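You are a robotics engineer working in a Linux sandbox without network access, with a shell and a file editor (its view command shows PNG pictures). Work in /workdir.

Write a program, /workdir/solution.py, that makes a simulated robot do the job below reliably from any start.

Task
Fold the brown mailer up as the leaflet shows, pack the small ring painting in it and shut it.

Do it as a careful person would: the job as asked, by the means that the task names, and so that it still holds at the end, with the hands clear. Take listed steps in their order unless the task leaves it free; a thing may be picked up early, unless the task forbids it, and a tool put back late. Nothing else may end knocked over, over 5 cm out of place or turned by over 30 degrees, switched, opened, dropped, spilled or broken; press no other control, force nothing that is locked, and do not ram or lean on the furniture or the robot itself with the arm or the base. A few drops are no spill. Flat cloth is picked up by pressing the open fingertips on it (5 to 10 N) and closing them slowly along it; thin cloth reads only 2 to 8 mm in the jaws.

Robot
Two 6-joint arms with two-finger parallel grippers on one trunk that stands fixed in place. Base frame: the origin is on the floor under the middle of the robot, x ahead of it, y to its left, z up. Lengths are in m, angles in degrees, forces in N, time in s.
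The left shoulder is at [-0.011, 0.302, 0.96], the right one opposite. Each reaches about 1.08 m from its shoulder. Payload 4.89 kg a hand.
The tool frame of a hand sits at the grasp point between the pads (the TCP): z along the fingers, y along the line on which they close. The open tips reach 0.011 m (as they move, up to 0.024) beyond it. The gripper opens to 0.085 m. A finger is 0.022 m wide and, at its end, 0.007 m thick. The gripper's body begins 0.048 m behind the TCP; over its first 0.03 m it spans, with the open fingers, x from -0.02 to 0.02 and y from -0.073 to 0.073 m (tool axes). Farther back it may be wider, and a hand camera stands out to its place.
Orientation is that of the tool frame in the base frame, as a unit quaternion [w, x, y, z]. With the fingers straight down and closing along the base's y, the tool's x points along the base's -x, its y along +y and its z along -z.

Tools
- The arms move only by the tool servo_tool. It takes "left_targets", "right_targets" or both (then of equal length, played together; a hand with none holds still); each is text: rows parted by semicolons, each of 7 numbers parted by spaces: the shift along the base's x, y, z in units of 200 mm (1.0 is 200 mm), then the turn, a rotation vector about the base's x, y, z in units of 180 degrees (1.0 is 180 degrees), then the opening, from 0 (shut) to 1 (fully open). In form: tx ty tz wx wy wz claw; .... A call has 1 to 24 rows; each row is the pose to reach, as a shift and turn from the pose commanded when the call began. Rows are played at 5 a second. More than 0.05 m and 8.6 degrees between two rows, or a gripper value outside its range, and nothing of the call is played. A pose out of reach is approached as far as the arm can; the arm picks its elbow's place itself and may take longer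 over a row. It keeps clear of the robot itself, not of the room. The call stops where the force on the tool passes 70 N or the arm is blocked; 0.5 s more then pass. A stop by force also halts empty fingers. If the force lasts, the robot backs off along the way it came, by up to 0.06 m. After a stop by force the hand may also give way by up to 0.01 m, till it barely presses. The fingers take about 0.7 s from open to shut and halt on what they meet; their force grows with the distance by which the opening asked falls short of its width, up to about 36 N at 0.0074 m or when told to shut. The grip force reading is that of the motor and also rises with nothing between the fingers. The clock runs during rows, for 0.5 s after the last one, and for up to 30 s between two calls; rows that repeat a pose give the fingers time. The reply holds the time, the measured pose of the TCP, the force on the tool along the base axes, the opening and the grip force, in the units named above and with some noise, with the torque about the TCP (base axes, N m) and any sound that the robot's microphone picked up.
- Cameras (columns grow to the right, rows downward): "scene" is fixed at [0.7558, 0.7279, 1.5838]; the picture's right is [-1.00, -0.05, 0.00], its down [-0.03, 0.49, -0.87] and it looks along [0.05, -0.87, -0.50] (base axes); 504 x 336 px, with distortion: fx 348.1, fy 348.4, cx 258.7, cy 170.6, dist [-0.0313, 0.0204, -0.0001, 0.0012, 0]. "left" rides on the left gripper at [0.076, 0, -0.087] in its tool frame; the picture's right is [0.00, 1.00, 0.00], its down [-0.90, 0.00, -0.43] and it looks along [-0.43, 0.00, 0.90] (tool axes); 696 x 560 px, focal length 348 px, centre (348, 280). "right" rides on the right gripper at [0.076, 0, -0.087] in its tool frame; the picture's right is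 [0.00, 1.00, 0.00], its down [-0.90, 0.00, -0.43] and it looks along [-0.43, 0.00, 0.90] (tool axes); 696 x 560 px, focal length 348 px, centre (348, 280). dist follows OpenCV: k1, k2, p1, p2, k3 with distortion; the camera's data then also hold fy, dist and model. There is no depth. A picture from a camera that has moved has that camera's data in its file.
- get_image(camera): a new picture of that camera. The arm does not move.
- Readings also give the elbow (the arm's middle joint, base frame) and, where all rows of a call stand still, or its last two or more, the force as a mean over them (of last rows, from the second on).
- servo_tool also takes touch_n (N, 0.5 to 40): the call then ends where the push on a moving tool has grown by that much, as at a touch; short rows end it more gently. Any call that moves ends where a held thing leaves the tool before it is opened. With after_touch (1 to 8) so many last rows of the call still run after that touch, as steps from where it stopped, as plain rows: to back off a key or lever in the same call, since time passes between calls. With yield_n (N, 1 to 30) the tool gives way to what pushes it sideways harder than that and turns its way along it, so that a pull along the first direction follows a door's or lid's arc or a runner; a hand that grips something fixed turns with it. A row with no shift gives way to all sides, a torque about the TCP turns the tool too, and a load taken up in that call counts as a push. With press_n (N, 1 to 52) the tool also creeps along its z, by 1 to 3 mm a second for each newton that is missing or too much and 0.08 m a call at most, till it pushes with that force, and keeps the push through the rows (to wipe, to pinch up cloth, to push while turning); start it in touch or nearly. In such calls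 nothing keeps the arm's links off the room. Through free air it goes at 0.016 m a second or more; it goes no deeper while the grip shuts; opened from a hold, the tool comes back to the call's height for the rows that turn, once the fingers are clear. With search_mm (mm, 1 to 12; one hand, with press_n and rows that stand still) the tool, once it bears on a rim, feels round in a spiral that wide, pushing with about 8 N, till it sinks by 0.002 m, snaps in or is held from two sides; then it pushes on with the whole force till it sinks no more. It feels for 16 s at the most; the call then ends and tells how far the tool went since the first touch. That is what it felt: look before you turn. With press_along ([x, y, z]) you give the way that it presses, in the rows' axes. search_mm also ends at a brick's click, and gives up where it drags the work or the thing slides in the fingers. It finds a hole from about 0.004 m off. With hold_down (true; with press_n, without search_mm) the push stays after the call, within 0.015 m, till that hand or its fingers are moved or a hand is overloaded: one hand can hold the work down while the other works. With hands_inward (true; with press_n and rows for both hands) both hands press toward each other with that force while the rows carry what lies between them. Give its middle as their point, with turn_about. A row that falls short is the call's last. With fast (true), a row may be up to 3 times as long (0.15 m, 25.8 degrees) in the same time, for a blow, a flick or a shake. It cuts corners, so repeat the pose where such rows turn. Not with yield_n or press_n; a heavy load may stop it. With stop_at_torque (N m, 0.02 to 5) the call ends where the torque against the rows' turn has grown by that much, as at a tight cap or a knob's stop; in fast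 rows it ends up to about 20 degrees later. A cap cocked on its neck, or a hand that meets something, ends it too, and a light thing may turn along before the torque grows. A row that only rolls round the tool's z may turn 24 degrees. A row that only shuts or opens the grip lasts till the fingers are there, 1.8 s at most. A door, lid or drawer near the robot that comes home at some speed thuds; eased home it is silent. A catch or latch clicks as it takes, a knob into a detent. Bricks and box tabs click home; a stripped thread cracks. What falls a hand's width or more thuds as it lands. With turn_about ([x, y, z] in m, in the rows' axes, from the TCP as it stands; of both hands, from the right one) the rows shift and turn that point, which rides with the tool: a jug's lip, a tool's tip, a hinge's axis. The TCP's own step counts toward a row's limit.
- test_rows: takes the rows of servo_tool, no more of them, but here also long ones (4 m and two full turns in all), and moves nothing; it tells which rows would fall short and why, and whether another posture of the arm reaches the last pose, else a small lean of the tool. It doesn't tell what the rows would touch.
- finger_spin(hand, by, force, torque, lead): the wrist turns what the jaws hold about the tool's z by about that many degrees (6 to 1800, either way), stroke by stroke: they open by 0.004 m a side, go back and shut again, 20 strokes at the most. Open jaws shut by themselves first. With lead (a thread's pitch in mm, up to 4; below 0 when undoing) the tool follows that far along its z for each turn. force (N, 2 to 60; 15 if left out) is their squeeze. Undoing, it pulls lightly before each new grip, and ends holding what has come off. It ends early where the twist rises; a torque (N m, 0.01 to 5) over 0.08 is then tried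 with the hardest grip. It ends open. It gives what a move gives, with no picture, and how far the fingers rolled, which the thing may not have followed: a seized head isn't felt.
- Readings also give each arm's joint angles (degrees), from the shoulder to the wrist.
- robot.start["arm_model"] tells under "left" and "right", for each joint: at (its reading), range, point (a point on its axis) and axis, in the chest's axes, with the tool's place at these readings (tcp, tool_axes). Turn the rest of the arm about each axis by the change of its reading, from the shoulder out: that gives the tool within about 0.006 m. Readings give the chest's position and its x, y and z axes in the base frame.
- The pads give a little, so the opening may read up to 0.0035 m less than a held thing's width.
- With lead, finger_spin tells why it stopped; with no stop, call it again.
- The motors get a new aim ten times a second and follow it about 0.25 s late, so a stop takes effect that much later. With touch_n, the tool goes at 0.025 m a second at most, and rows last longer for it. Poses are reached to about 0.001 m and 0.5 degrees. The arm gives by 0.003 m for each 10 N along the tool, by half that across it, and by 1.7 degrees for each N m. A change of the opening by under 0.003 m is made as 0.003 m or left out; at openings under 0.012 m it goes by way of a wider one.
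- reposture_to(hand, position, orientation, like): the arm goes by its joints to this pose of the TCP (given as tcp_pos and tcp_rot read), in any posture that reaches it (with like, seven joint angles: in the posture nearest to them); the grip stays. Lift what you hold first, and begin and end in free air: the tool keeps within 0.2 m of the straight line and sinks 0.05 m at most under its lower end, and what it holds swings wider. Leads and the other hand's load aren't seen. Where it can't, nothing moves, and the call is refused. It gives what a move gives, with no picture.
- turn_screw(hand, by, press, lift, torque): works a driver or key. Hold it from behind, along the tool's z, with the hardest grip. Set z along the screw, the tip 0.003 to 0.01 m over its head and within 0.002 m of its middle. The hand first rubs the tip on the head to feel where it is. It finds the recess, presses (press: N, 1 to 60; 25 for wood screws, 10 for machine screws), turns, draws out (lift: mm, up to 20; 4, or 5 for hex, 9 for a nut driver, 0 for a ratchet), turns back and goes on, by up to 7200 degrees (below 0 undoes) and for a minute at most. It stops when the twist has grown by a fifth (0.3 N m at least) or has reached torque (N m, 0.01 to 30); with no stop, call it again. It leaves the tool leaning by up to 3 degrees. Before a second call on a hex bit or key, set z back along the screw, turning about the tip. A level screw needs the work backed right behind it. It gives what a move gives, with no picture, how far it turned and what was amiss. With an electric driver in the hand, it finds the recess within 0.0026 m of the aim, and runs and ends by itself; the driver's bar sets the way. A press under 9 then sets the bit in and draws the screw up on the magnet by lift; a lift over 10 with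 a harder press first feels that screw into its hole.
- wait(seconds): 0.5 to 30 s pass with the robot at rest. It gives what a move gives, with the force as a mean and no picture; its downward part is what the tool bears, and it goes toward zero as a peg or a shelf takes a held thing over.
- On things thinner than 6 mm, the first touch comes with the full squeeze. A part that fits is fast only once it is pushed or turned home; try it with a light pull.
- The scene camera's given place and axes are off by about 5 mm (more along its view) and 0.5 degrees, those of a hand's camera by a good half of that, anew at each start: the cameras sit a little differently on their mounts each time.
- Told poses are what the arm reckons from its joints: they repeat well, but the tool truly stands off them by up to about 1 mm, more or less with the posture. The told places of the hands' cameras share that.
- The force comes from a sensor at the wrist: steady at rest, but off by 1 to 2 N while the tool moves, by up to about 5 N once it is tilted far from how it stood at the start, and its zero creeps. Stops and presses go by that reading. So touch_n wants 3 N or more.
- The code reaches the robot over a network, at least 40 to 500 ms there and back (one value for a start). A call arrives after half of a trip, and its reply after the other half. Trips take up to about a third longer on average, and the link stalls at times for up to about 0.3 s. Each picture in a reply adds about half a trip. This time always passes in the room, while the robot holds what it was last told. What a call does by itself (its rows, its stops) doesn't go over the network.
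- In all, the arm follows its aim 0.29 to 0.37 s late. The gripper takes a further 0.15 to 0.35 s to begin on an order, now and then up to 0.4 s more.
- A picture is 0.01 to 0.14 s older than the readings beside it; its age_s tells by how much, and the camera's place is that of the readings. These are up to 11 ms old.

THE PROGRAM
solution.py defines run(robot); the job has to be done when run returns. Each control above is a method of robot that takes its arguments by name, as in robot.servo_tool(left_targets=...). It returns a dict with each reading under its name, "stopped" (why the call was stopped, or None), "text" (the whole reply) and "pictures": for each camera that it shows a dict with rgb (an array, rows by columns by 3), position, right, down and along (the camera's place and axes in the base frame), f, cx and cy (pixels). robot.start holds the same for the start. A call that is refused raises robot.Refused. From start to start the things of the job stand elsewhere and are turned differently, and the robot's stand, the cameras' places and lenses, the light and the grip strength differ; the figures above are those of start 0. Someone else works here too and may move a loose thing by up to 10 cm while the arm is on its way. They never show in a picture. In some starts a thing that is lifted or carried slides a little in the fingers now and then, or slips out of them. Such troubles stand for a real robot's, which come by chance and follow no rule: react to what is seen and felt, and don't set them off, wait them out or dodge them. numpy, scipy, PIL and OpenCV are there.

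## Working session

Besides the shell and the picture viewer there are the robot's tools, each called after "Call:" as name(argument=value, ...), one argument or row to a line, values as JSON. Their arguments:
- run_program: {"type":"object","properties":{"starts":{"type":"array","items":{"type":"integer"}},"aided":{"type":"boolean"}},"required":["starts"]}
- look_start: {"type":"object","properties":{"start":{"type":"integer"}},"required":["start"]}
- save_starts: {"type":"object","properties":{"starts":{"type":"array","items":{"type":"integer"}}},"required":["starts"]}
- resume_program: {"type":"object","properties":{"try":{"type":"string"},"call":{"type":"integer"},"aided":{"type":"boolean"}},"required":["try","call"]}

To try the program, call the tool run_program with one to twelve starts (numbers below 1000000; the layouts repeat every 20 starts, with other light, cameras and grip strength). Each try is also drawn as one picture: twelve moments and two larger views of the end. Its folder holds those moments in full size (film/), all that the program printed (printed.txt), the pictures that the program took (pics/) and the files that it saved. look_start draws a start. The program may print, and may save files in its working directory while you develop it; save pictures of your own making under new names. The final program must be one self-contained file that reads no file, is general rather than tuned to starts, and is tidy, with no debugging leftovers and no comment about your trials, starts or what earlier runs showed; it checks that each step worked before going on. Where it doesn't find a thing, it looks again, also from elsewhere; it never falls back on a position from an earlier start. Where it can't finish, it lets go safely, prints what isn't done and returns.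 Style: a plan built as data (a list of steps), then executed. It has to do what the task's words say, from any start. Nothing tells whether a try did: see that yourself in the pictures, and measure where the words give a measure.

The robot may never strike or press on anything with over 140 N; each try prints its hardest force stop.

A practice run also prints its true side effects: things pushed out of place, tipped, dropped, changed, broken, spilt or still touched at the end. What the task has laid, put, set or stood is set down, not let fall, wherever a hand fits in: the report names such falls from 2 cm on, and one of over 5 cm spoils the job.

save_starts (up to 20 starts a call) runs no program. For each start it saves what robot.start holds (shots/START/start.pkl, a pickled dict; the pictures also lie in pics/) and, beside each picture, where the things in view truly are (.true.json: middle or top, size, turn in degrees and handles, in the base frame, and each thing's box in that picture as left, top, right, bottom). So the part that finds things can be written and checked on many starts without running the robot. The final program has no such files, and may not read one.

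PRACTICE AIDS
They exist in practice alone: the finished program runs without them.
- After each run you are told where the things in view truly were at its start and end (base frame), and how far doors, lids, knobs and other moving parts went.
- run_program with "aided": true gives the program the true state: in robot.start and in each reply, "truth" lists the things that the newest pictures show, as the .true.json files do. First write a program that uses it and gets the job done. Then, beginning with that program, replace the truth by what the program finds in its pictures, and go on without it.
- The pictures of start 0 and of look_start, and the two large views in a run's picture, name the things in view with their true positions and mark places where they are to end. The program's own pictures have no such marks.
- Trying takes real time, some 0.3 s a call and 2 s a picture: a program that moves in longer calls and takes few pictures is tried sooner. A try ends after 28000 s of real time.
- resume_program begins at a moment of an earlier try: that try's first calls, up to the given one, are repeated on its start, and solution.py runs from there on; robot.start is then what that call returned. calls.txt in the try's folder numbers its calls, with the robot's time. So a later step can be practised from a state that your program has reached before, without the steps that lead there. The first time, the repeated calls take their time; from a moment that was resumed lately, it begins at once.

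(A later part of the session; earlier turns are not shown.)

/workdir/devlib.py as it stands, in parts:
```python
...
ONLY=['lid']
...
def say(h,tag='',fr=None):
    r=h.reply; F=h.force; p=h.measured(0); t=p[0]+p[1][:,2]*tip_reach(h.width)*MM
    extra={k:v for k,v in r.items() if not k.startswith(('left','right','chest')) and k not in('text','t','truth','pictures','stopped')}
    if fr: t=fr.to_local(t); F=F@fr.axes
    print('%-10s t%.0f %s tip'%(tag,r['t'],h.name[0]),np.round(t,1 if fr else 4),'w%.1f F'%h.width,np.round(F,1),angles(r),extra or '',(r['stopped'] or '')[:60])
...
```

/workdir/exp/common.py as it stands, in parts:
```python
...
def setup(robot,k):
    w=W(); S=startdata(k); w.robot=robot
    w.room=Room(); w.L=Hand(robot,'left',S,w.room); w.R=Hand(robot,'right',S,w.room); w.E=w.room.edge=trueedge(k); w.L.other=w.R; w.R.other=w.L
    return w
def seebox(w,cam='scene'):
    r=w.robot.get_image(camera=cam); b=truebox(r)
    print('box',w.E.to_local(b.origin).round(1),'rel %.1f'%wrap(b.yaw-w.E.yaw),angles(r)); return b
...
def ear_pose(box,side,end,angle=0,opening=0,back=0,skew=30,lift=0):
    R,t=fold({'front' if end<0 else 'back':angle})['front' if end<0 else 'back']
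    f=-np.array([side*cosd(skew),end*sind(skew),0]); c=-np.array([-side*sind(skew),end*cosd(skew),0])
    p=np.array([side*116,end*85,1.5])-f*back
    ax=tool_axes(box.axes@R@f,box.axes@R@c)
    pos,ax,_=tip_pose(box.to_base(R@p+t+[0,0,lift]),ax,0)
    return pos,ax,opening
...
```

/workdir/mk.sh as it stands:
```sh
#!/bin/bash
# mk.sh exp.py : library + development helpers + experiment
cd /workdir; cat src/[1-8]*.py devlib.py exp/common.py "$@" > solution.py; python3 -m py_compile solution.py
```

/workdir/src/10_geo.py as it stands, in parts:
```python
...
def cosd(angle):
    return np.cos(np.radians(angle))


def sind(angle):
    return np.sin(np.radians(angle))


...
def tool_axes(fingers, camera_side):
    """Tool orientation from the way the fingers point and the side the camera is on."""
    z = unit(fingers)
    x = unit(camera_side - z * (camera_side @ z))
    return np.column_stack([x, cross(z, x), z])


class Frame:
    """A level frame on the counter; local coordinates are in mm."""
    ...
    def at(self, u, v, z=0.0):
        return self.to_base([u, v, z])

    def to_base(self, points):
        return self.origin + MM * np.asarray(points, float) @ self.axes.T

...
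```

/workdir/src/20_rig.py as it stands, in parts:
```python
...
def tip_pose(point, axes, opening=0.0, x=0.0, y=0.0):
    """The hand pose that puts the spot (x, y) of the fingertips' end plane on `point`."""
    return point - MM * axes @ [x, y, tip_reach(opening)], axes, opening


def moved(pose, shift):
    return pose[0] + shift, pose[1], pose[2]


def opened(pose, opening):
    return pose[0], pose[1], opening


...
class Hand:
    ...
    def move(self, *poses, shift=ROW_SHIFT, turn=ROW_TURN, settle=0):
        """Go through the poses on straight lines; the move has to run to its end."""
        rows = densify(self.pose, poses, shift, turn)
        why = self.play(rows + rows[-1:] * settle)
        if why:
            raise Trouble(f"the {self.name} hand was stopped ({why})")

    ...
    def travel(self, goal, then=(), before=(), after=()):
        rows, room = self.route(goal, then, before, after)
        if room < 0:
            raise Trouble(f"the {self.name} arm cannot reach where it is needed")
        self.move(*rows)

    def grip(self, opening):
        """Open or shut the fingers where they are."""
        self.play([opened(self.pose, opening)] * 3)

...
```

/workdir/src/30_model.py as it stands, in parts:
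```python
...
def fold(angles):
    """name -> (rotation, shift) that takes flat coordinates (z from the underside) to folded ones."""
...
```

```bash
cd /workdir/exp && for f in e12 e15 e20 e21 e22 e31 e32 e33 e34 e35 e36 e37 t9 t4; do echo "#### $f"; cat $f.py; done
```

```text
#### e12
def run(robot):
    w=setup(robot,2); E=w.E; L=w.L
    box=seebox(w); side=1
    mid=Frame(E.at(60,90),box.yaw-52).shifted(0,-58)
    P=[pinch_pose(f,(45,-88),-75,1,lift=0.7) for f in about_centroid(box,mid,9)]
    L.travel(pinch_pose(box,(45,-88),-75,1,40,70),then=P,after=[pinch_pose(box,(45,-88),-75,1,40)]); say(L,'at wall',box)
    L.grip(0); say(L,'pinched',box)
    L.move(*P,shift=0.02); say(L,'turned',mid)
    L.grip(30); L.move(pinch_pose(mid,(45,-88),-75,1,40,70))
    box=seebox(w)
    goal=Frame(E.at(0,97),box.yaw+wrap(E.yaw-90-box.yaw))
    P=[ear_pose(f,side,-1,lift=0.7) for f in about_centroid(box,goal,9)]
    L.travel(ear_pose(box,side,-1,0,40,back=70),then=P,after=[ear_pose(box,side,-1,0,40)]); say(L,'at ear',box)
    L.grip(0); say(L,'pinched',box)
    L.move(*P,shift=0.02); say(L,'turned',goal)
    fold_wall(w,goal,side,-1)
    box=seebox(w)
    P=[ear_pose(box,side,1,a) for a in range(0,135,7)]
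    L.travel(ear_pose(box,side,1,0,40,back=70),before=[moved(L.pose,-0.08*E.v)],then=P,after=[ear_pose(box,side,1,0,40)]); say(L,'at ear',box)
    L.grip(0); say(L,'pinched',box)
    fold_wall(w,box,side,1)
    box=seebox(w); seebox(w,'left')
#### e15
def run(robot):
    w=setup(robot,2); E=w.E; L=w.L; side=1
    L.pose=opened(L.pose,0)
    goal=Frame(E.at(0,91),E.yaw-90); seebox(w)
    L.move(ear_pose(goal,side,-1,0,lift=0.7))
    fold_wall(w,goal,side,-1)
    box=seebox(w)
    P=[ear_pose(box,side,1,a) for a in range(0,135,7)]
    L.travel(ear_pose(box,side,1,0,40,back=70),before=[moved(L.pose,-0.08*E.v)],then=P,after=[ear_pose(box,side,1,0,40)]); say(L,'at ear',box)
    L.grip(0); say(L,'pinched',box)
    fold_wall(w,box,side,1)
    box=seebox(w)
    L.move(opened(moved(L.pose,-0.08*E.v),0))
    hold_base(w,box,side)
    fold_ear(w,box,side,1)
    fold_ear(w,box,side,-1)
    box=seebox(w,'left')
    wall_push(w,box,side,-1); wall_push(w,box,side,1)
    roll_side(w,box,side)
#### e20
def far_ear_pose(box,side,end,phi,pitch=42,r=42,z=15,off=0,wall=82):
    H=np.array([90,61.5+18/np.tan(np.radians(wall))]); d=np.array([cosd(phi),-sind(phi)]); n=np.array([sind(phi),cosd(phi)])
    if end>0:
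        c=H+r*d+n*(1.5+off+11*abs(n[1])+7*sind(pitch)*n[0])
        ax=tool_axes(-side*box.u*cosd(pitch)-UP*sind(pitch),box.v)
    else:
        c=H+r*d+n*(1.5+off+7*abs(n[1])+11*n[0]); z=26
        ax=tool_axes(-side*box.u*sind(5)-UP*cosd(5),side*box.u)
    return tip_pose(box.at(side*c[0],end*c[1],z),ax,0)
def keep_pose(box,side,u,z,opening,lean=10):
    ax=tool_axes(-side*box.u*sind(lean)-UP*cosd(lean),side*box.u)
    return tip_pose(box.at(side*u,0,z),ax,opening)
def left_hold_pose(box,side,z,u=62,lean=30):
    return tip_pose(box.at(side*u,0,z),tool_axes(-side*box.u*sind(lean)-UP*cosd(lean),-box.v),0)
def resync(h): h.pose=h.measured(h.pose[2])
def run(robot):
    w=setup(robot,2); E=w.E; L=w.L; R=w.R; side=1
    box=seebox(w)
    L.move(opened(moved(L.pose,-0.08*E.v),0))
    L.travel(left_hold_pose(box,1,110),after=[left_hold_pose(box,1,9)])
    L.touch(left_hold_pose(box,1,0),5); L.press_down(15); say(L,'hold',box)
    R.pose=opened(R.pose,0)
    for end in (1,-1):
        P=[far_ear_pose(box,-1,end,0,off=14)]+[far_ear_pose(box,-1,end,a) for a in np.linspace(0,140,13)]
        if end>0: print(box.to_local(R.pose[0])); R.travel(moved(P[0],UP*0.06+box.v*0.1),after=P[:1],then=P)
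        else: R.travel(moved(P[0],UP*0.07),after=P[:1])
        R.move(*P[1:]); say(R,'ear',box); robot.wait(seconds=2)
        R.move(moved(P[-1],-box.u*0.06)); say(R,'ear out',box)
        if end>0: R.move(moved(R.pose,UP*0.05-box.u*0.01))
    R.rise(60); R.move(keep_pose(box,-1,96,80,44)); seebox(w,'right')
    R.move(keep_pose(box,-1,96,56,44)); R.touch(keep_pose(box,-1,96,40,44),4); say(R,'on ears',box); seebox(w,'right')
    z=box.to_local(R.pose[0]+R.pose[1][:,2]*tip_reach(44)*MM)[2]; print(z)
    for u,dz,o in ((88,2,42),(80,4,42),(72,6,44),(66,7,46)):
        R.move(keep_pose(box,-1,u,z-dz,o)); say(R,'drag',box)
    R.press_down(20); say(R,'pressed',box); seebox(w,'right')
    L.rise(15); resync(L); L.rise(70); seebox(w,'left'); seebox(w)
#### e21
def far_ear_pose(box,side,end,phi,pitch=42,r=42,z=15,off=0,wall=82):
    H=np.array([90,61.5+18/np.tan(np.radians(wall))]); d=np.array([cosd(phi),-sind(phi)]); n=np.array([sind(phi),cosd(phi)])
    if end>0:
        c=H+r*d+n*(1.5+off+11*abs(n[1])+7*sind(pitch)*n[0])
        ax=tool_axes(-side*box.u*cosd(pitch)-UP*sind(pitch),box.v)
    else:
        c=H+r*d+n*(1.5+off+7*abs(n[1])+11*n[0]); z=26
        ax=tool_axes(-side*box.u*sind(5)-UP*cosd(5),side*box.u)
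    return tip_pose(box.at(side*c[0],end*c[1],z),ax,0)
def keep_pose(box,side,u,z,opening,lean=10):
    ax=tool_axes(-side*box.u*sind(lean)-UP*cosd(lean),side*box.u)
    return tip_pose(box.at(side*u,0,z),ax,opening)
def left_hold_pose(box,side,z,u=62,lean=30):
    return tip_pose(box.at(side*u,0,z),tool_axes(-side*box.u*sind(lean)-UP*cosd(lean),-box.v),0)
def resync(h): h.pose=h.measured(h.pose[2])
def run(robot):
    w=setup(robot,2); E=w.E; L=w.L; R=w.R; side=1
    box=seebox(w,'right'); L.pose=opened(L.pose,0)
    K=lambda u,z,o: keep_pose(box,-1,u,z,o,lean=5)
    R.move(K(92,80,80),K(92,64,80),settle=2); R.touch(K(92,45,80),4); say(R,'on ears',box); seebox(w,'right')
    z=box.to_local(R.pose[0]+R.pose[1][:,2]*tip_reach(80)*MM)[2]; print(z)
    for u,dz,o in ((87,3,76),(82,5,74),(77,7,74),(72,9,74)):
        R.move(K(u,z-dz,o)); say(R,'drag',box)
    seebox(w,'right')
    R.press_down(18); robot.wait(seconds=3); R.reply=robot.wait(seconds=0.5); say(R,'pressed',box); seebox(w,'right')
    L.rise(15); resync(L); L.rise(70); seebox(w,'left'); R.reply=L.reply; say(R,'alone',box)
#### e22
def run(robot):
    w=setup(robot,2); E=w.E; L=w.L; R=w.R; side=1
    box=seebox(w,'left'); L.pose=opened(L.pose,0)
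    L.move(moved(L.pose,box.u*0.13))
    fold_ear(w,box,side,1); fold_ear(w,box,side,-1)
    box=seebox(w,'left')
    roll_side(w,box,side)
#### e31
def run(robot):
    w=setup(robot,2); E=w.E; L=w.L; R=w.R
    box=seebox(w,'left'); L.pose=opened(L.pose,0); R.pose=opened(R.pose,74)
    R.move(opened(moved(R.pose,UP*8*MM),80)); resync(R); R.rise(60); say(R,'up',box)
    L.rise(60); L.move(moved(L.pose,-E.v*0.25))
    box=seebox(w,'right')
    turns=[Frame(box.origin+t*(E.at(0,91)-box.origin),box.yaw+t*(-360+wrap(E.yaw+90-box.yaw)%360)) for t in np.linspace(0,1,25)]
    P=[wall_pinch_pose(b,23,0) for b in turns]
    R.travel(wall_pinch_pose(box,110,30),after=[wall_pinch_pose(box,22,30)],then=P); R.grip(0); say(R,'pinched',box)
    R.move(*P); box=turns[-1]; say(R,'turned',box); R.grip(30); R.rise(90); seebox(w,'right')
#### e32
def run(robot):
    ONLY.append("left"); w=setup(robot,2); E=w.E; L=w.L; R=w.R; side=-1
    box=seebox(w,'right'); L.pose=opened(L.pose,0); R.pose=opened(R.pose,30)
    ax=tool_axes(-UP*cosd(20)-box.u*sind(20),box.u); P=lambda z: tip_pose(box.at(38,0,z),ax,0)
    R.rise(130); R.travel(P(260),after=[P(12)]); R.touch(P(-3),5); R.press_down(20); say(R,'hold',box)
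    roll_only(w,box,side); close_side(w,box,side)
    R.rise(15); resync(R); R.rise(100); seebox(w,'left')
#### e33
def run(robot):
    w=setup(robot,2); E=w.E; L=w.L; R=w.R
    L.pose=opened(L.pose,0); R.pose=opened(R.pose,0)
    box=Frame(E.at(1.2,91.9),E.yaw+89.5)
    box=slide_box(w,box,Frame(E.at(60,210),E.yaw),1)
    C=np.array([0.99,-0.064,0.967]); a=heading(172)
    R.rise(150)
    for back,tau,yaw in ((200,45,0),(150,55,25),(150,55,-35),(80,45,0)):
        p=painting_pose(C,turning(UP,yaw)@a,tau,50,back)
        try: R.travel(p); r=robot.get_image(camera='right')
        except Trouble as e: print(e)
#### e34
def run(robot):
    w=setup(robot,2); E=w.E; L=w.L; R=w.R
    L.pose=opened(L.pose,0); R.pose=opened(R.pose,50)
    box=Frame(E.at(60,208.9),E.yaw+0.4)
    C=np.array([0.99,-0.064,0.967]); a=heading(172); tau=45
    R.move(grip_on(C,a,UP,tau,50),settle=2); f0=R.force; R.grip(0); say(R,'grip'); R.holding=True
    R.move(grip_on(C+UP*0.03,a,UP,tau,0),shift=0.01,settle=3); print(R.force-f0)
    C1,up=leaning(box,-41,72)
    G=lambda dz,tau=tau,o=0: grip_on(C1+UP*dz*MM,box.u,up,tau,o)
    R.travel(grip_on(box.at(0,-35,120),box.u,UP,tau,0),before=[grip_on(C+UP*0.065,a,UP,tau,0)],after=[G(30),G(5)]); say(R,'above',box)
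    R.touch(G(-4),3); say(R,'down',box); R.holding=False; R.grip(34); r=robot.get_image(camera='right'); pnt(r,box)
    R.move(*[G(0,t,34) for t in np.linspace(tau,0,7)]); R.grip(0); say(R,'regrip',box); R.holding=True
    def H(v,th,lift):
        c,u=leaning(box,v,th,lift); return grip_on(c,box.u,u,0,0)
    R.move(H(-38,72,4),H(0,60,4),H(44,45,4),shift=0.02); R.touch(H(44,45,-4),3); say(R,'tilted',box); R.holding=False; r=robot.get_image(camera='right'); pnt(r,box)
    for v,th,g,o,over in ((44,45,48,21,17),(46,40,57,29,14),(48,34,67,37,11),(50,28,76,45,9),(52,22,83,52,7),(53,17,87,57,5),(58,12,90,62,2)):
        R.move(lowering(box,v,th,g,o,over,-1),settle=1); say(R,'lower',box); r=robot.get_image(camera='right'); pnt(r,box)
    R.move(moved(R.pose,-box.v*6*MM)); R.rise(120); r=robot.get_image(camera='right'); pnt(r,box); seebox(w,'right')
#### e35
def run(robot):
    w=setup(robot,2); E=w.E; L=w.L; R=w.R; ONLY[:]=['lid','flap']
    L.pose=opened(L.pose,0); R.pose=opened(R.pose,30)
    box=seebox(w,'right'); box=slide_box(w,box,Frame(E.at(70,95),E.yaw+60),1)
    R.pose=opened(R.pose,0); R.move(moved(R.pose,E.u*0.15+E.v*0.12))
    fold_wing(w,box,1,L,R,25,45,-1)
    seebox(w,'left')
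    L.move(opened(moved(L.pose,-E.v*0.2),0))
    fold_wing(w,box,-1,R,L,10,15,-1)
    seebox(w,'right')
#### e36
def run(robot):
    w=setup(robot,2); E=w.E; L=w.L; R=w.R; ONLY[:]=['lid','flap']
    L.pose=opened(L.pose,0); R.pose=opened(R.pose,40)
    box=seebox(w,'right')
    L.move(moved(L.pose,-box.u*0.05))
    Fp=lambda *a,**k: flap_pose(box,*a,**k)
    T=lambda o,back=0: tray_hold_pose(box,o,back,-42,30,33)
    R.travel(Fp(0,0,36,s=70))
    L.travel(T(24,60),before=[moved(L.pose,-box.v*0.1)],after=[T(24)]); L.grip(0); say(L,'tray held',box)
    R.move(Fp(0,0,36)); R.grip(0); say(R,'flap held',box)
    P=[Fp(-18*min(1,1.5*t),104*t) for t in np.linspace(0,1,15)[1:]]; explain(R,P[-3:])
    R.move(*P,settle=6); say(R,'flap',box); seebox(w,'left')
    R.move(Fp(-9,80),Fp(0,58)); say(R,'back',box); R.grip(30); say(R,'open',box)
    R.move(Fp(0,58,30,s=70)); L.grip(24); L.move(T(24,60)); L.move(moved(L.pose,-box.u*0.1)); seebox(w,'left')
#### e37
def run(robot):
    w=setup(robot,2); E=w.E; L=w.L; R=w.R; ONLY[:]=['lid','flap']
    L.pose=opened(L.pose,24); R.pose=opened(R.pose,30)
    box=seebox(w,'left')
    A=[front_pose(box,0,55,66,70,28,off=25),front_pose(box,0,55,66,70,28,off=2),front_pose(box,14,62,62,70,28)]
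    B=[roof_pose(box,l,p,d=46,s=28) for l,p in ((22,75),(24,90),(25,105),(26,122),(45,122),(65,122),(77,120))]
    C=[rear_pose(box,77,98,54),rear_pose(box,77,90,70)]
    R.travel(A[0],before=[moved(R.pose,UP*0.06)],after=A[1:2]); say(R,'at',box)
    for p in A[2:]+B+C:
        R.move(p,shift=0.012,settle=1); say(R,'roof',box)
    R.touch(rear_pose(box,90,90,70,off=-4),8); say(R,'touch',box)
    R.play([R.pose]*5,press_n=15); say(R,'press',box)
    R.rise(8); say(R,'up',box); R.rise(60); say(R,'up',box); robot.wait(seconds=3)
    seebox(w,'left'); seebox(w,'right')
#### t9
from coll import *
w=fake(2); E=w.E; R=w.R; L=w.L
box=Frame(E.at(0,91),E.yaw-90)
def ear2(box,side,end,angle,spot,skew):
    n='front' if end<0 else 'back'; R,t=fold({n:angle})[n]
    f=-np.array([side*cosd(skew),end*sind(skew),0]); c=-np.array([-side*sind(skew),end*cosd(skew),0])
    return tip_pose(box.to_base(R@[side*spot[0],end*spot[1],1.5]+t),tool_axes(box.axes@R@f,box.axes@R@c),0)[:2]+(3,)
def corners(p):
    P=[]
    for nm,lo,hi in gboxes(p[2]):
        g=np.stack(np.meshgrid(*[np.linspace(a,b,5) for a,b in zip(lo,hi)]),-1).reshape(-1,3); P.append(p[0]+MM*g@p[1].T)
    return np.vstack(P)
for spot,skew in (((116,85),30),((120,97),30),((118,95),45),((120,92),55),((118,90),60),((126,92),50),((116,90),70)):
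    print(spot,skew)
    for th in (0,139,148,155,160):
        p=ear2(box,1,-1,th,spot,skew); q=box.to_local(corners(p)); j=L.arm.solve(p)
        over=(q[:,0]>93)&(q[:,0]<205)&(np.abs(q[:,1])<60); bend=np.degrees(np.arctan2(3-q[over,2],q[over,0]-93)).max() if over.any() else -99
        on=q[:,0]<93; low=q[on,2].min() if on.any() else 99; ed=q[q[:,2]<0,0].min() if (q[:,2]<0).any() else 999
        j2=L.arm.solve(ear2(box,1,1,th,spot,skew))
        print('   ',th,'bend %.0f low %.0f nearest-below %.0f'%(bend,low,ed),[None if x is None else (round(L.arm.slack(x)),round(L.room.clearance(L.arm.body(x)[4:],BODY_RADII[4:])),x[3:].round().tolist()) for x in (j,j2)])
#### t4
from lib import *
PT={0:(1.008,-0.072,85),1:(.91,-.098,79),2:(.99,-.064,-8),3:(.948,-.052,179),4:(.978,-.018,58),5:(.903,-.056,82),6:(.979,-.019,51),7:(.918,-.03,159),8:(1.005,-.013,19),9:(.812,.344,3),10:(1.006,-.042,59),11:(1.012,-.063,-55),12:(.89,-.107,119),13:(1.049,-.051,98),14:(.951,-.121,147),15:(.953,-.108,22),16:(.969,-.001,99),17:(.999,.021,37),18:(.917,-.093,31),19:(.946,-.097,-18)}
if __name__=='__main__':
  for k,(x,y,yaw) in PT.items():
    w=fake(k); s='%2d E%s'%(k,w.E.to_local([x,y,0.911])[:2].round(0))
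    for h in (w.L,w.R):
        d=np.array([x,y,0])-h.arm.base*[1,1,0]
        s+='  %s base %s d %.0f  ang(yaw axis) %.0f'%(h.name[0],h.arm.base.round(2),np.linalg.norm(d)/MM,abs(wrap(2*(bearing(d)-yaw)))/2)
    print(s)
  print(w.L.arm.points,w.L.arm.axes)
```

View /workdir/v/leaf.png

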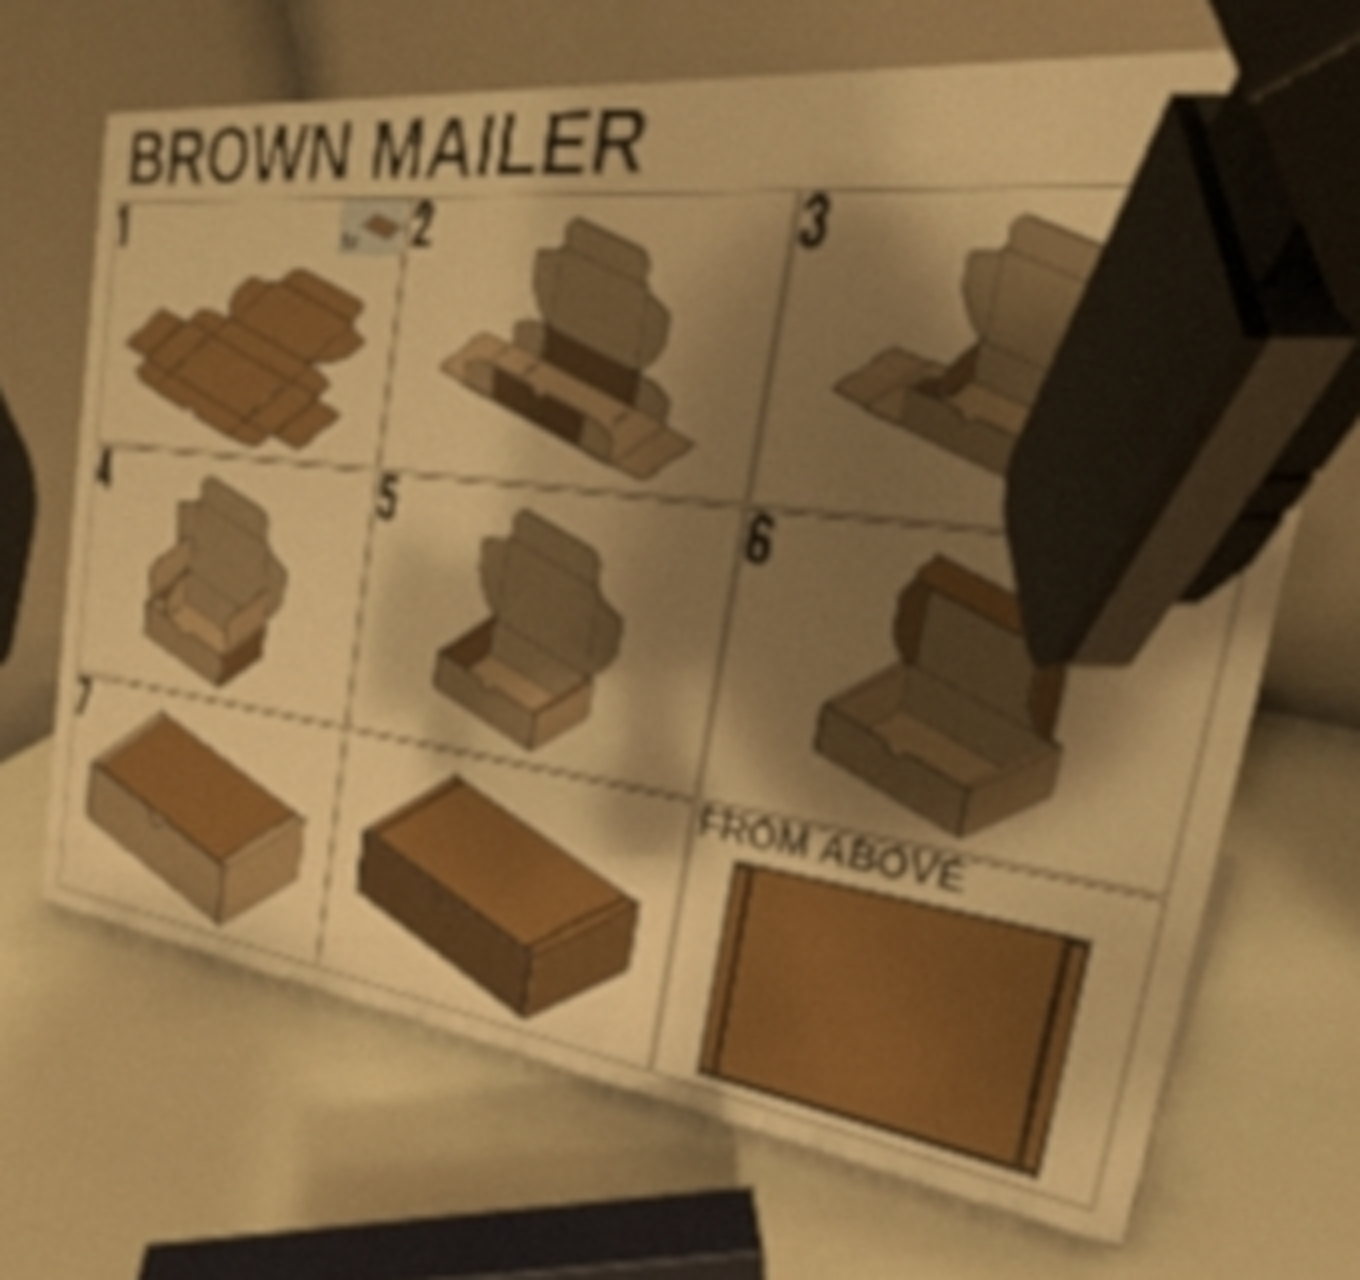

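View /workdir/start0/pics/000_scene.png

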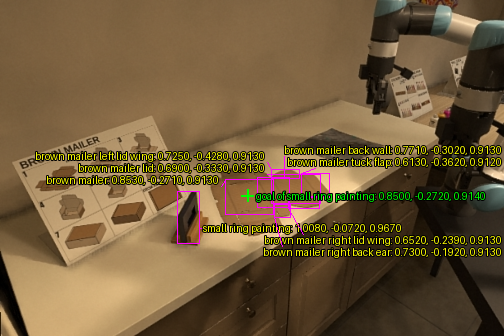

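```bash
cd /workdir && ./py exp/t9.py; cat coll.py; cat runs/021_start2/printed.txt | head -40
```

```text
(116, 85) 30
    0 bend -99 low 99 nearest-below 110 [(15, 76, [240.0, 25.0, 90.0]), (33, 76, [240.0, 129.0, -90.0])]
    139 bend 11 low 99 nearest-below 162 [(53, 76, [220.0, 104.0, -48.0]), (39, 77, [215.0, 49.0, 36.0])]
    148 bend 17 low 99 nearest-below 152 [(48, 76, [225.0, 109.0, -56.0]), (35, 76, [220.0, 45.0, 45.0])]
    155 bend 21 low 99 nearest-below 121 [(44, 76, [229.0, 111.0, -63.0]), (31, 76, [224.0, 41.0, 54.0])]
    160 bend 24 low 99 nearest-below 119 [(41, 76, [232.0, 113.0, -68.0]), (30, 76, [228.0, 40.0, 60.0])]
(120, 97) 30
    0 bend -99 low 99 nearest-below 114 [(14, 80, [240.0, 24.0, 90.0]), (33, 80, [240.0, 130.0, -90.0])]
    139 bend 6 low 99 nearest-below 178 [(54, 82, [219.0, 105.0, -48.0]), (38, 82, [214.0, 48.0, 35.0])]
    148 bend 13 low 99 nearest-below 166 [(49, 80, [224.0, 110.0, -56.0]), (34, 80, [219.0, 44.0, 45.0])]
    155 bend 18 low 99 nearest-below 156 [(44, 80, [229.0, 113.0, -63.0]), (30, 80, [224.0, 40.0, 53.0])]
    160 bend 21 low 99 nearest-below 147 [(41, 80, [232.0, 114.0, -68.0]), (28, 80, [227.0, 38.0, 60.0])]
(118, 95) 45
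    0 bend -99 low 99 nearest-below 110 [(-3, 65, [231.0, 7.0, 90.0]), (21, 64, [232.0, 149.0, -90.0])]
    139 bend -0 low 99 nearest-below 999 [(50, 69, [199.0, 120.0, -41.0]), (30, 69, [185.0, 40.0, 19.0])]
    148 bend 9 low 99 nearest-below 164 [(44, 65, [206.0, 126.0, -49.0]), (23, 65, [190.0, 33.0, 27.0])]
    155 bend 16 low 99 nearest-below 144 [(40, 64, [212.0, 130.0, -56.0]), (17, 65, [196.0, 27.0, 35.0])]
    160 bend 21 low 99 nearest-below 134 [(37, 64, [217.0, 133.0, -62.0]), (14, 65, [201.0, 24.0, 42.0])]
(120, 92) 55
    0 bend -99 low 99 nearest-below 111 [(-7, 55, [30.0, 3.0, -90.0]), (10, 55, [225.0, 160.0, -90.0])]
    139 bend -4 low 99 nearest-below 999 [(42, 62, [183.0, 128.0, -34.0]), (27, 62, [162.0, 37.0, 6.0])]
    148 bend 7 low 99 nearest-below 160 [(35, 57, [190.0, 135.0, -41.0]), (19, 57, [164.0, 29.0, 10.0])]
    155 bend 15 low 99 nearest-below 136 [(30, 55, [198.0, 140.0, -49.0]), (13, 55, [167.0, 23.0, 14.0])]
    160 bend 23 low 99 nearest-below 128 [(27, 55, [203.0, 143.0, -55.0]), (9, 55, [171.0, 19.0, 18.0])]
(118, 90) 60
    0 bend -99 low 99 nearest-below 108 [(-3, 47, [27.0, 7.0, -90.0]), (4, 47, [221.0, 166.0, -90.0])]
    139 bend -6 low 99 nearest-below 999 [(39, 55, [174.0, 131.0, -30.0]), (27, 55, [150.0, 37.0, -0.0])]
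    148 bend 6 low 99 nearest-below 156 [(31, 49, [181.0, 139.0, -36.0]), (19, 49, [150.0, 29.0, 1.0])]
    155 bend 16 low 99 nearest-below 129 [(26, 47, [189.0, 144.0, -43.0]), (12, 47, [150.0, 22.0, 2.0])]
    160 bend 27 low 99 nearest-below 122 [(22, 47, [195.0, 148.0, -50.0]), (8, 47, [151.0, 18.0, 3.0])]
(126, 92) 50
    0 bend -99 low 99 nearest-below 117 [(-8, 67, [229.0, 2.0, 90.0]), (15, 67, [229.0, 155.0, -90.0])]
    139 bend -1 low 99 nearest-below 999 [(46, 72, [192.0, 124.0, -38.0]), (28, 72, [174.0, 38.0, 13.0])]
    148 bend 8 low 99 nearest-below 168 [(39, 68, [199.0, 131.0, -46.0]), (20, 68, [178.0, 30.0, 19.0])]
    155 bend 14 low 99 nearest-below 147 [(35, 67, [206.0, 135.0, -53.0]), (15, 67, [183.0, 25.0, 25.0])]
    160 bend 20 low 99 nearest-below 138 [(32, 67, [211.0, 138.0, -59.0]), (11, 67, [188.0, 21.0, 31.0])]
(116, 90) 70
    0 bend -99 low 99 nearest-below 103 [(6, 25, [19.0, 16.0, -90.0]), (-6, 25, [212.0, 176.0, -90.0])]
    139 bend -11 low 99 nearest-below 999 [(34, 44, [154.0, 136.0, -20.0]), (28, 44, [125.0, 38.0, -12.0])]
    148 bend 3 low 99 nearest-below 160 [(25, 35, [160.0, 145.0, -24.0]), (20, 35, [121.0, 30.0, -16.0])]
    155 bend 19 low 99 nearest-below 117 [(19, 32, [166.0, 151.0, -29.0]), (14, 32, [115.0, 24.0, -20.0])]
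    160 bend 36 low 99 nearest-below 112 [(14, 32, [172.0, 156.0, -34.0]), (10, 32, [110.0, 20.0, -25.0])]
from lib import *
def gboxes(w):
    t=tip_reach(w); h=w/2; k=61+12*w/85; B=[]
    for s in (1,-1):
        for nm,x,y0,y1,z0,z1 in [('tip',11,h,h+7,t-19,t),('holder',11,h,h+12.5,t-38,t-19),('kn1',15,h,h+20,t-42,t-34),('kn2',19.5,h*0.8,h+30,t-56,t-42),('kn3',19.5,h*0.5,(h+30+k)/2,-52,t-56),('kn4',19.5,0,k,-78,-52),('kn5',19.5,0,50,-95,-78)]:
            B.append((nm,np.array([-x,min(s*y0,s*y1),min(z0,z1)]),np.array([x,max(s*y0,s*y1),max(z0,z1)])))
    B+=[('palm',np.array([-30,-30,-100]),np.array([30,30,-48])),('body',np.array([-35,-35,-220]),np.array([35,35,-95])),('cam',np.array([35,-22,-115]),np.array([94,22,-81])),('box2',np.array([-57,-20,-135]),np.array([-35,20,-95]))]
    return B
def card(angles,step=4):
    out={}
    for n,(R,t) in fold(angles).items():
        poly=np.array(PANELS[n][3],np.float32); lo,hi=poly.min(0),poly.max(0)
        g=[(u,v) for u in np.arange(lo[0],hi[0],step) for v in np.arange(lo[1],hi[1],step) if cv2.pointPolygonTest(poly,(float(u),float(v)),False)>=0]
        for a,b in zip(poly,np.roll(poly,-1,0)):
            g+=[tuple(a+(b-a)*s) for s in np.linspace(0,1,int(np.linalg.norm(b-a)/2)+2)]
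        g=np.array(g); out[n]=np.c_[g,np.full(len(g),1.5)]@R.T+t
    return out
def gaps(box,pose,C,below=6,skip=()):
    res=[]
    for n,P in C.items():
        if n in skip: continue
        q=(box.to_base(P)-pose[0])@pose[1]/MM; best=(1e9,'')
        for nm,lo,hi in gboxes(pose[2]):
            d=np.maximum(lo-q,q-hi); dist=np.linalg.norm(np.maximum(d,0),axis=1)+np.minimum(d.max(1),0)-1.5
            best=min(best,(dist.min(),nm))
        if best[0]<below: res.append('%s/%s %.0f'%(n if isinstance(n,str) else n[0]+'%+d'%n[1],best[1],best[0]))
    return res
box [ 0.3 98.2  0. ] rel -89.6  ([0.691, -0.223, 0.913], 135.0, 0)
top        t47 l tip [117.1 -42.   18.8] w4.8 F [ 4.4 -0.1  3.4] back 2, front 139, L front ear -3, R front ear -4, R outer -4 ([0.689, -0.219, 0.919], 136.0, 5)  
back       t55 l tip [116.  -63.6  25.4] w3.0 F [ 1.5  1.6 -0.9] front 86, R outer -2 ([0.691, -0.218, 0.914], 136.0, 1)  
open       t57 l tip [116.3 -63.6  25.9] w24.8 F [ 1.7  1.3 -0.9] front 81, R outer -2 ([0.691, -0.218, 0.913], 136.0, 0)  
out        t59 l tip [167.9 -65.7  54.7] w24.8 F [ 1.1  0.9 -0.9] front 81, R outer -2 ([0.691, -0.218, 0.913], 136.0, 0)  
box [-2.6 94.7  0. ] rel -88.5 front 81, R outer -2 ([0.691, -0.218, 0.913], 136.0, 0)
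at ear     t64 l tip [117.4  85.2   1.9] w40.0 F [ 1.1  0.8 -0.1] front 81, R outer -2 ([0.691, -0.218, 0.913], 136.0, 0)  
pinched    t66 l tip [115.7  84.3   2.1] w3.0 F [1.4 0.8 0.7] front 81, R outer -2 ([0.691, -0.218, 0.913], 136.0, 0)  
top        t71 l tip [116.9  41.2  18.5] w4.4 F [3.5 2.3 4.1] back 139, front 81, L back ear -4, L outer -2, R back ear -5, R outer -3 ([0.691, -0.221, 0.92], 133.0, 5)  
back       t79 l tip [115.9  62.6  25.8] w3.0 F [ 1.1  0.9 -1.4] back 85, front 81, R outer -2 ([0.691, -0.22, 0.914], 135.0, 1)  
open       t81 l tip [116.   62.6  26. ] w24.8 F [ 1.2  1.  -0.9] back 80, front 81, R outer -2 ([0.691, -0.219, 0.912], 135.0, 0)  
out        t82 l tip [167.7  64.8  54.4] w24.8 F [ 1.   1.1 -0.9] back 80, front 81, R outer -2 ([0.691, -0.219, 0.912], 135.0, 0)  
box [-2.2 96.2  0. ] rel -89.3 back 80, front 81, R outer -2 ([0.691, -0.219, 0.912], 135.0, 0)
hold       t92 r tip [-60.5 -12.3   4.3] w0.0 F [ 1.4  3.  16.4] back 80, front 81, R outer -2 ([0.691, -0.219, 0.912], 135.0, 0)  
ear top    t100 l tip [63.1 28.9 13.3] w0.0 F [ 1.6  0.5 -0.4] back 76, front 81, R back ear 142, R outer -2 ([0.691, -0.219, 0.912], 135.0, 0)  
ear out    t105 l tip [187.7  28.5  12.7] w0.0 F [ 1.2  1.2 -1. ] back 76, front 81, R back ear 81, R outer -2 ([0.692, -0.219, 0.912], 135.0, 0)  
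ear top    t110 l tip [ 63.1 -29.1  13. ] w0.0 F [ 1.6  2.2 -0.4] back 76, front 77, R back ear 81, R front ear 142, R outer -2 ([0.692, -0.219, 0.912], 135.0, 0)  
ear out    t115 l tip [187.8 -29.1  12.9] w0.0 F [ 0.7  1.3 -1.2] back 76, front 77, R back ear 81, R front ear 80, R outer -2 ([0.692, -0.219, 0.912], 135.0, 0)  
box [-2.3 96.4  0. ] rel -89.3 back 76, front 77, R back ear 81, R front ear 80, R outer -2 ([0.692, -0.219, 0.912], 135.0, 0)
wall in    t119 l tip [ 72.  -74.2  34.2] w0.0 F [ 2.1 -0.2  0.2] back 76, front 90, R back ear 81, R front ear 80, R outer -2 ([0.692, -0.219, 0.912], 135.0, 0)  
wall out   t122 l tip [149.5 -95.   34. ] w0.0 F [ 1.4  1.8 -0.7] back 76, front 82, R back ear 81, R front ear 80, R outer -2 ([0.692, -0.219, 0.912], 135.0, 0)  
wall in    t126 l tip [72.  72.5 34.3] w0.0 F [ 2.1  3.5 -0.5] back 92, front 82, R back ear 81, R front ear 80, R outer -2 ([0.692, -0.219, 0.912], 135.0, 0)  
wall out   t128 l tip [149.8  94.5  34.1] w0.0 F [ 1.1  1.6 -0.8] back 80, front 82, R back ear 81, R outer -2 ([0.692, -0.219, 0.912], 135.0, 0)  
under      t131 l tip [135.6  -8.6 -25.5] w0.0 F [ 2.1  2.  -0.3] back 80, front 81, R back ear 81, R front ear 80, R outer 3 ([0.692, -0.219, 0.912], 135.0, 0)  
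outer      t134 l tip [95.7 -8.9 42. ] w0.0 F [ 3.8  1.  -1.3] back 78, front 79, R back ear 89, R front ear 89, R outer 88 ([0.692, -0.219, 0.912], 135.0, 0)  
half       t136 l tip [80.  -9.1 55.5] w45.5 F [3.8 1.5 1.4] back 78, front 79, R back ear 109, R front ear 110, R inner 12, R outer 94, R top 45 ([0.692, -0.219, 0.912], 135.0, 0)  
3/4        t138 l tip [74.3 -9.1 50.6] w46.6 F [ 1.6 -0.2  5.5] back 78, front 79, R back ear 108, R front ear 109, R inner 20, R outer 94, R top 64 ([0.692, -0.219, 0.912], 135.0, 0)  
vertical   t140 l tip [72.9 -9.1 43.4] w48.5 F [-0.2  0.1  6.9] back 77, front 79, R back ear 98, R front ear 93, R inner 65, R outer 90, R top 45 ([0.692, -0.219, 0.912], 135.0, 0)  
box [-2.8 96.8  0. ] rel -89.4 back 77, front 79, R back ear 98, R front ear 93, R inner 66, R outer 90, R top 45 ([0.692, -0.219, 0.912], 135.0, 0)
Traceback (most recent call last):
  File "solution.py", line 515, in run
    roll_side(w,box,side)
    ~~~~~~~~~^^^^^^^^^^^^
  File "solution.py", line 492, in roll_side
    L.move(S(95,16,90,45),shift=0.008); say(L,'down',box); seebox(w,'left')
    ~~~~~~^^^^^^^^^^^^^^^^^^^^^^^^^^^^
```

```bash
cd /workdir && cat > exp/e38.py <<'EOF'
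def ear2(box,side,end,angle,spot,skew,opening=0,back=0,lift=0):
    n='front' if end<0 else 'back'; R,t=fold({n:angle})[n]
    f=-np.array([side*cosd(skew),end*sind(skew),0]); c=-np.array([-side*sind(skew),end*cosd(skew),0])
    p=np.array([side*spot[0],end*spot[1],1.5])-f*back
    return tip_pose(box.to_base(R@p+t+[0,0,lift]),tool_axes(box.axes@R@f,box.axes@R@c),0)[:2]+(opening,)
def run(robot):
    ONLY[:]=[]
    w=setup(robot,2); E=w.E; L=w.L; side=1
    L.pose=opened(L.pose,0)
    box=Frame(E.at(0,91),E.yaw-90); seebox(w)
    L.move(ear_pose(box,side,-1,0,lift=0.7)); L.grip(30); L.move(ear_pose(box,side,-1,0,30,back=50))
    box=seebox(w,'left')
    for end,spot,skew in ((-1,(120,95),34),(1,(122,92),48)):
        P=lambda a,**k: ear2(box,side,end,a,spot,skew,**k)
        L.travel(P(0,opening=30,back=60),before=[moved(L.pose,-0.06*E.v)],after=[P(0,opening=30)]); L.grip(0); say(L,'pinched',box)
        L.move(*[P(a,lift=1.5*sind(min(a,90))) for a in np.linspace(0,140,19)]); say(L,'140',box)
        for a in (148,155,162,168):
            L.move(P(a,lift=1.0)); say(L,str(a),box)
        seebox(w,'scene')
        L.move(*[P(a,lift=1.0) for a in np.linspace(168,92,11)[1:]]); say(L,'back',box)
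        L.grip(25); say(L,'open',box); L.move(P(92,opening=25,back=60)); say(L,'out',box)
        box=seebox(w,'left')
EOF
./mk.sh exp/e38.py
```

```text
(no output)
```

Call:
resume_program(
  try="021_start2",
  call=22,
  aided=true,
)

```text
start 2: the program ran to its end; ended at 93 s after 29 calls; force stops 0; side effects: none; picture: runs/059_start2/film.png
truly, at the start (base frame, m): brown mailer middle [0.745, -0.301, 0.913], turned -132.0 degrees; small ring painting middle [0.99, -0.064, 0.967], turned -8.0 degrees; brown mailer inside top [0.748, -0.304, 0.914], turned -132.0 degrees; brown mailer right front ear middle [0.602, -0.329, 0.913], turned to -0.0 degrees (shut 90.0, open 0.0); brown mailer right inner wall middle [0.625, -0.434, 0.913], turned to 0.0 degrees (shut 90.0, open 0.0); brown mailer right wall top middle [0.645, -0.412, 0.913], turned to -0.0 degrees (shut 90.0, open 0.0); brown mailer right outer wall middle [0.665, -0.39, 0.913], turned to -0.0 degrees (shut 90.0, open 0.0)
truly, at the end (base frame, m): brown mailer middle [0.687, -0.228, 0.912], turned 131.0 degrees; small ring painting middle [0.99, -0.064, 0.967], turned -8.0 degrees; brown mailer inside top [0.684, -0.231, 0.914], turned 131.0 degrees; brown mailer right lid wing middle [0.56, -0.205, 1.026], turned to 0.3 degrees (shut 90.0, open 0.0); brown mailer right back ear middle [0.559, -0.185, 0.937], turned to -4.6 degrees (shut 90.0, open 0.0); brown mailer right inner wall middle [0.569, -0.094, 0.911], turned to 0.0 degrees (shut 90.0, open 0.0); brown mailer right wall top middle [0.588, -0.116, 0.911], turned to -0.0 degrees (shut 90.0, open 0.0); brown mailer right outer wall middle [0.608, -0.138, 0.912], turned to -1.1 degrees (shut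 90.0, open 0.0); brown mailer right front ear middle [0.66, -0.097, 0.937], turned to -4.0 degrees (shut 90.0, open 0.0); brown mailer tuck flap middle [0.617, -0.29, 1.106], turned to 0.1 degrees (shut 90.0, open 0.0); brown mailer lid middle [0.627, -0.281, 1.024], turned to -0.3 degrees (shut 90.0, open 0.0); brown mailer back wall middle [0.638, -0.272, 0.939], turned to 80.8 degrees (shut 90.0, open 0.0); brown mailer front wall middle [0.736, -0.186, 0.939], turned to 84.0 degrees (shut 90.0, open 0.0); brown mailer left lid wing middle [0.694, -0.357, 1.026], turned to 0.0 degrees (shut 90.0, open 0.0); brown mailer left back ear middle [0.712, -0.362, 0.937], turned to -10.5 degrees (shut 90.0, open 0.0); brown mailer left outer wall middle [0.767, -0.318, 0.913], turned to 0.7 degrees (shut 90.0, open 0.0)
truly, parts that move: brown mailer right front ear turns from 90 (shut) to 0 (open) degrees: -0 at the start, -40.8 to 5.9 on the way, -4 at the end; brown mailer right inner wall turns from 90 (shut) to 0 (open) degrees: 0 at the start, 0 to 0 on the way, 0 at the end; brown mailer right wall top turns from 90 (shut) to 0 (open) degrees: -0 at the start, -0 to -0 on the way, -0 at the end; brown mailer right outer wall turns from 90 (shut) to 0 (open) degrees: -0 at the start, -1.5 to -0 on the way, -1.1 at the end; brown mailer back wall turns from 90 (shut) to 0 (open) degrees: -0.1 at the start, -0.5 to 148.2 on the way, 80.8 at the end; brown mailer front wall turns from 90 (shut) to 0 (open) degrees: -0 at the start, -0.2 to 149.7 on the way, 84 at the end; brown mailer left outer wall turns from 90 (shut) to 0 (open) degrees: -0 at the start, -1 to 0.8 on the way, 0.7 at the end; brown mailer left back ear turns from 90 (shut) to 0 (open) degrees: -0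 at the start, -26 to 0.1 on the way, -10.5 at the end
 w7.8 F [ 4.6 -2.1  3.8] back 2, front 149, L front ear -26, R front ear -37 ([0.679, -0.221, 0.955], 139.0, 33)  
box [ 8.8 90.6  0. ] rel -86.5 back 3, front 150, L front ear -28, R front ear -41 ([0.676, -0.22, 0.96], 138.0, 37)
back       t66 l tip [120.  -60.6  35.9] w3.0 F [ 1.3  1.4 -1. ] back 3, front 86, L front ear -12, R front ear 6 ([0.679, -0.228, 0.942], 127.0, 18)  
open       t68 l tip [120.2 -60.6  36. ] w24.8 F [ 1.1  1.4 -0.9] front 85, L front ear -12, R front ear -4 ([0.679, -0.229, 0.913], 129.0, 0)  
out        t69 l tip [169.9 -59.   67.9] w24.8 F [ 1.2  1.2 -1.1] front 85, L front ear -12, R front ear -4 ([0.679, -0.229, 0.913], 129.0, 0)  
box [13.6 94.2  0. ] rel -95.4 front 85, L front ear -12, R front ear -4 ([0.679, -0.229, 0.913], 129.0, 0)
pinched    t76 l tip [121.4  91.3   2. ] w3.3 F [0.8 0.5 0.2] front 85, R front ear -4 ([0.679, -0.229, 0.913], 129.0, 0)  
140        t81 l tip [122.9  38.   24.8] w3.7 F [2.1 3.6 3. ] back 137, front 84, L back ear -2, R back ear -2, R front ear -4 ([0.68, -0.229, 0.915], 129.0, 1)  
148        t82 l tip [123.1  35.6  21.6] w5.2 F [3.2 4.7 5.5] back 140, front 84, L back ear -7, R back ear -7, R front ear -4 ([0.681, -0.23, 0.918], 127.0, 4)  
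155        t84 l tip [123.6  34.7  19.6] w6.7 F [3.9 4.8 7.8] back 143, front 84, L back ear -13, R back ear -14, R front ear -4 ([0.682, -0.23, 0.923], 126.0, 9)  
162        t85 l tip [123.5  33.5  16.6] w8.9 F [5.8 6.8 8.8] back 145, front 84, L back ear -18, R back ear -20, R front ear -4 ([0.683, -0.23, 0.931], 125.0, 14)  
168        t86 l tip [123.8  32.   12.9] w10.0 F [4.6 6.4 8.3] back 148, front 84, L back ear -25, R back ear -28, R front ear -4 ([0.684, -0.227, 0.941], 125.0, 22)  
box [ 8.  95.5  0. ] rel -100.1 back 148, front 84, L back ear -26, R back ear -30, R front ear -4 ([0.684, -0.226, 0.942], 124.0, 23)
back       t89 l tip [122.1  60.3  33.2] w3.0 F [ 1.1  1.  -0.8] back 86, front 84, L back ear -10, R back ear 3, R front ear -4 ([0.687, -0.229, 0.937], 133.0, 15)  
open       t91 l tip [122.3  60.3  33.2] w24.8 F [ 0.9  1.1 -0.8] back 81, front 84, L back ear -10, R back ear -5, R front ear -4 ([0.687, -0.228, 0.912], 131.0, 0)  
out        t92 l tip [162.7  58.5  76.5] w24.8 F [ 0.4  1.2 -1. ] back 81, front 84, L back ear -10, R back ear -5, R front ear -4 ([0.687, -0.228, 0.912], 131.0, 0)  
box [ 7.  99.6  0. ] rel -93.3 back 81, front 84, L back ear -10, R back ear -5, R front ear -4 ([0.687, -0.228, 0.912], 131.0, 0)
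```

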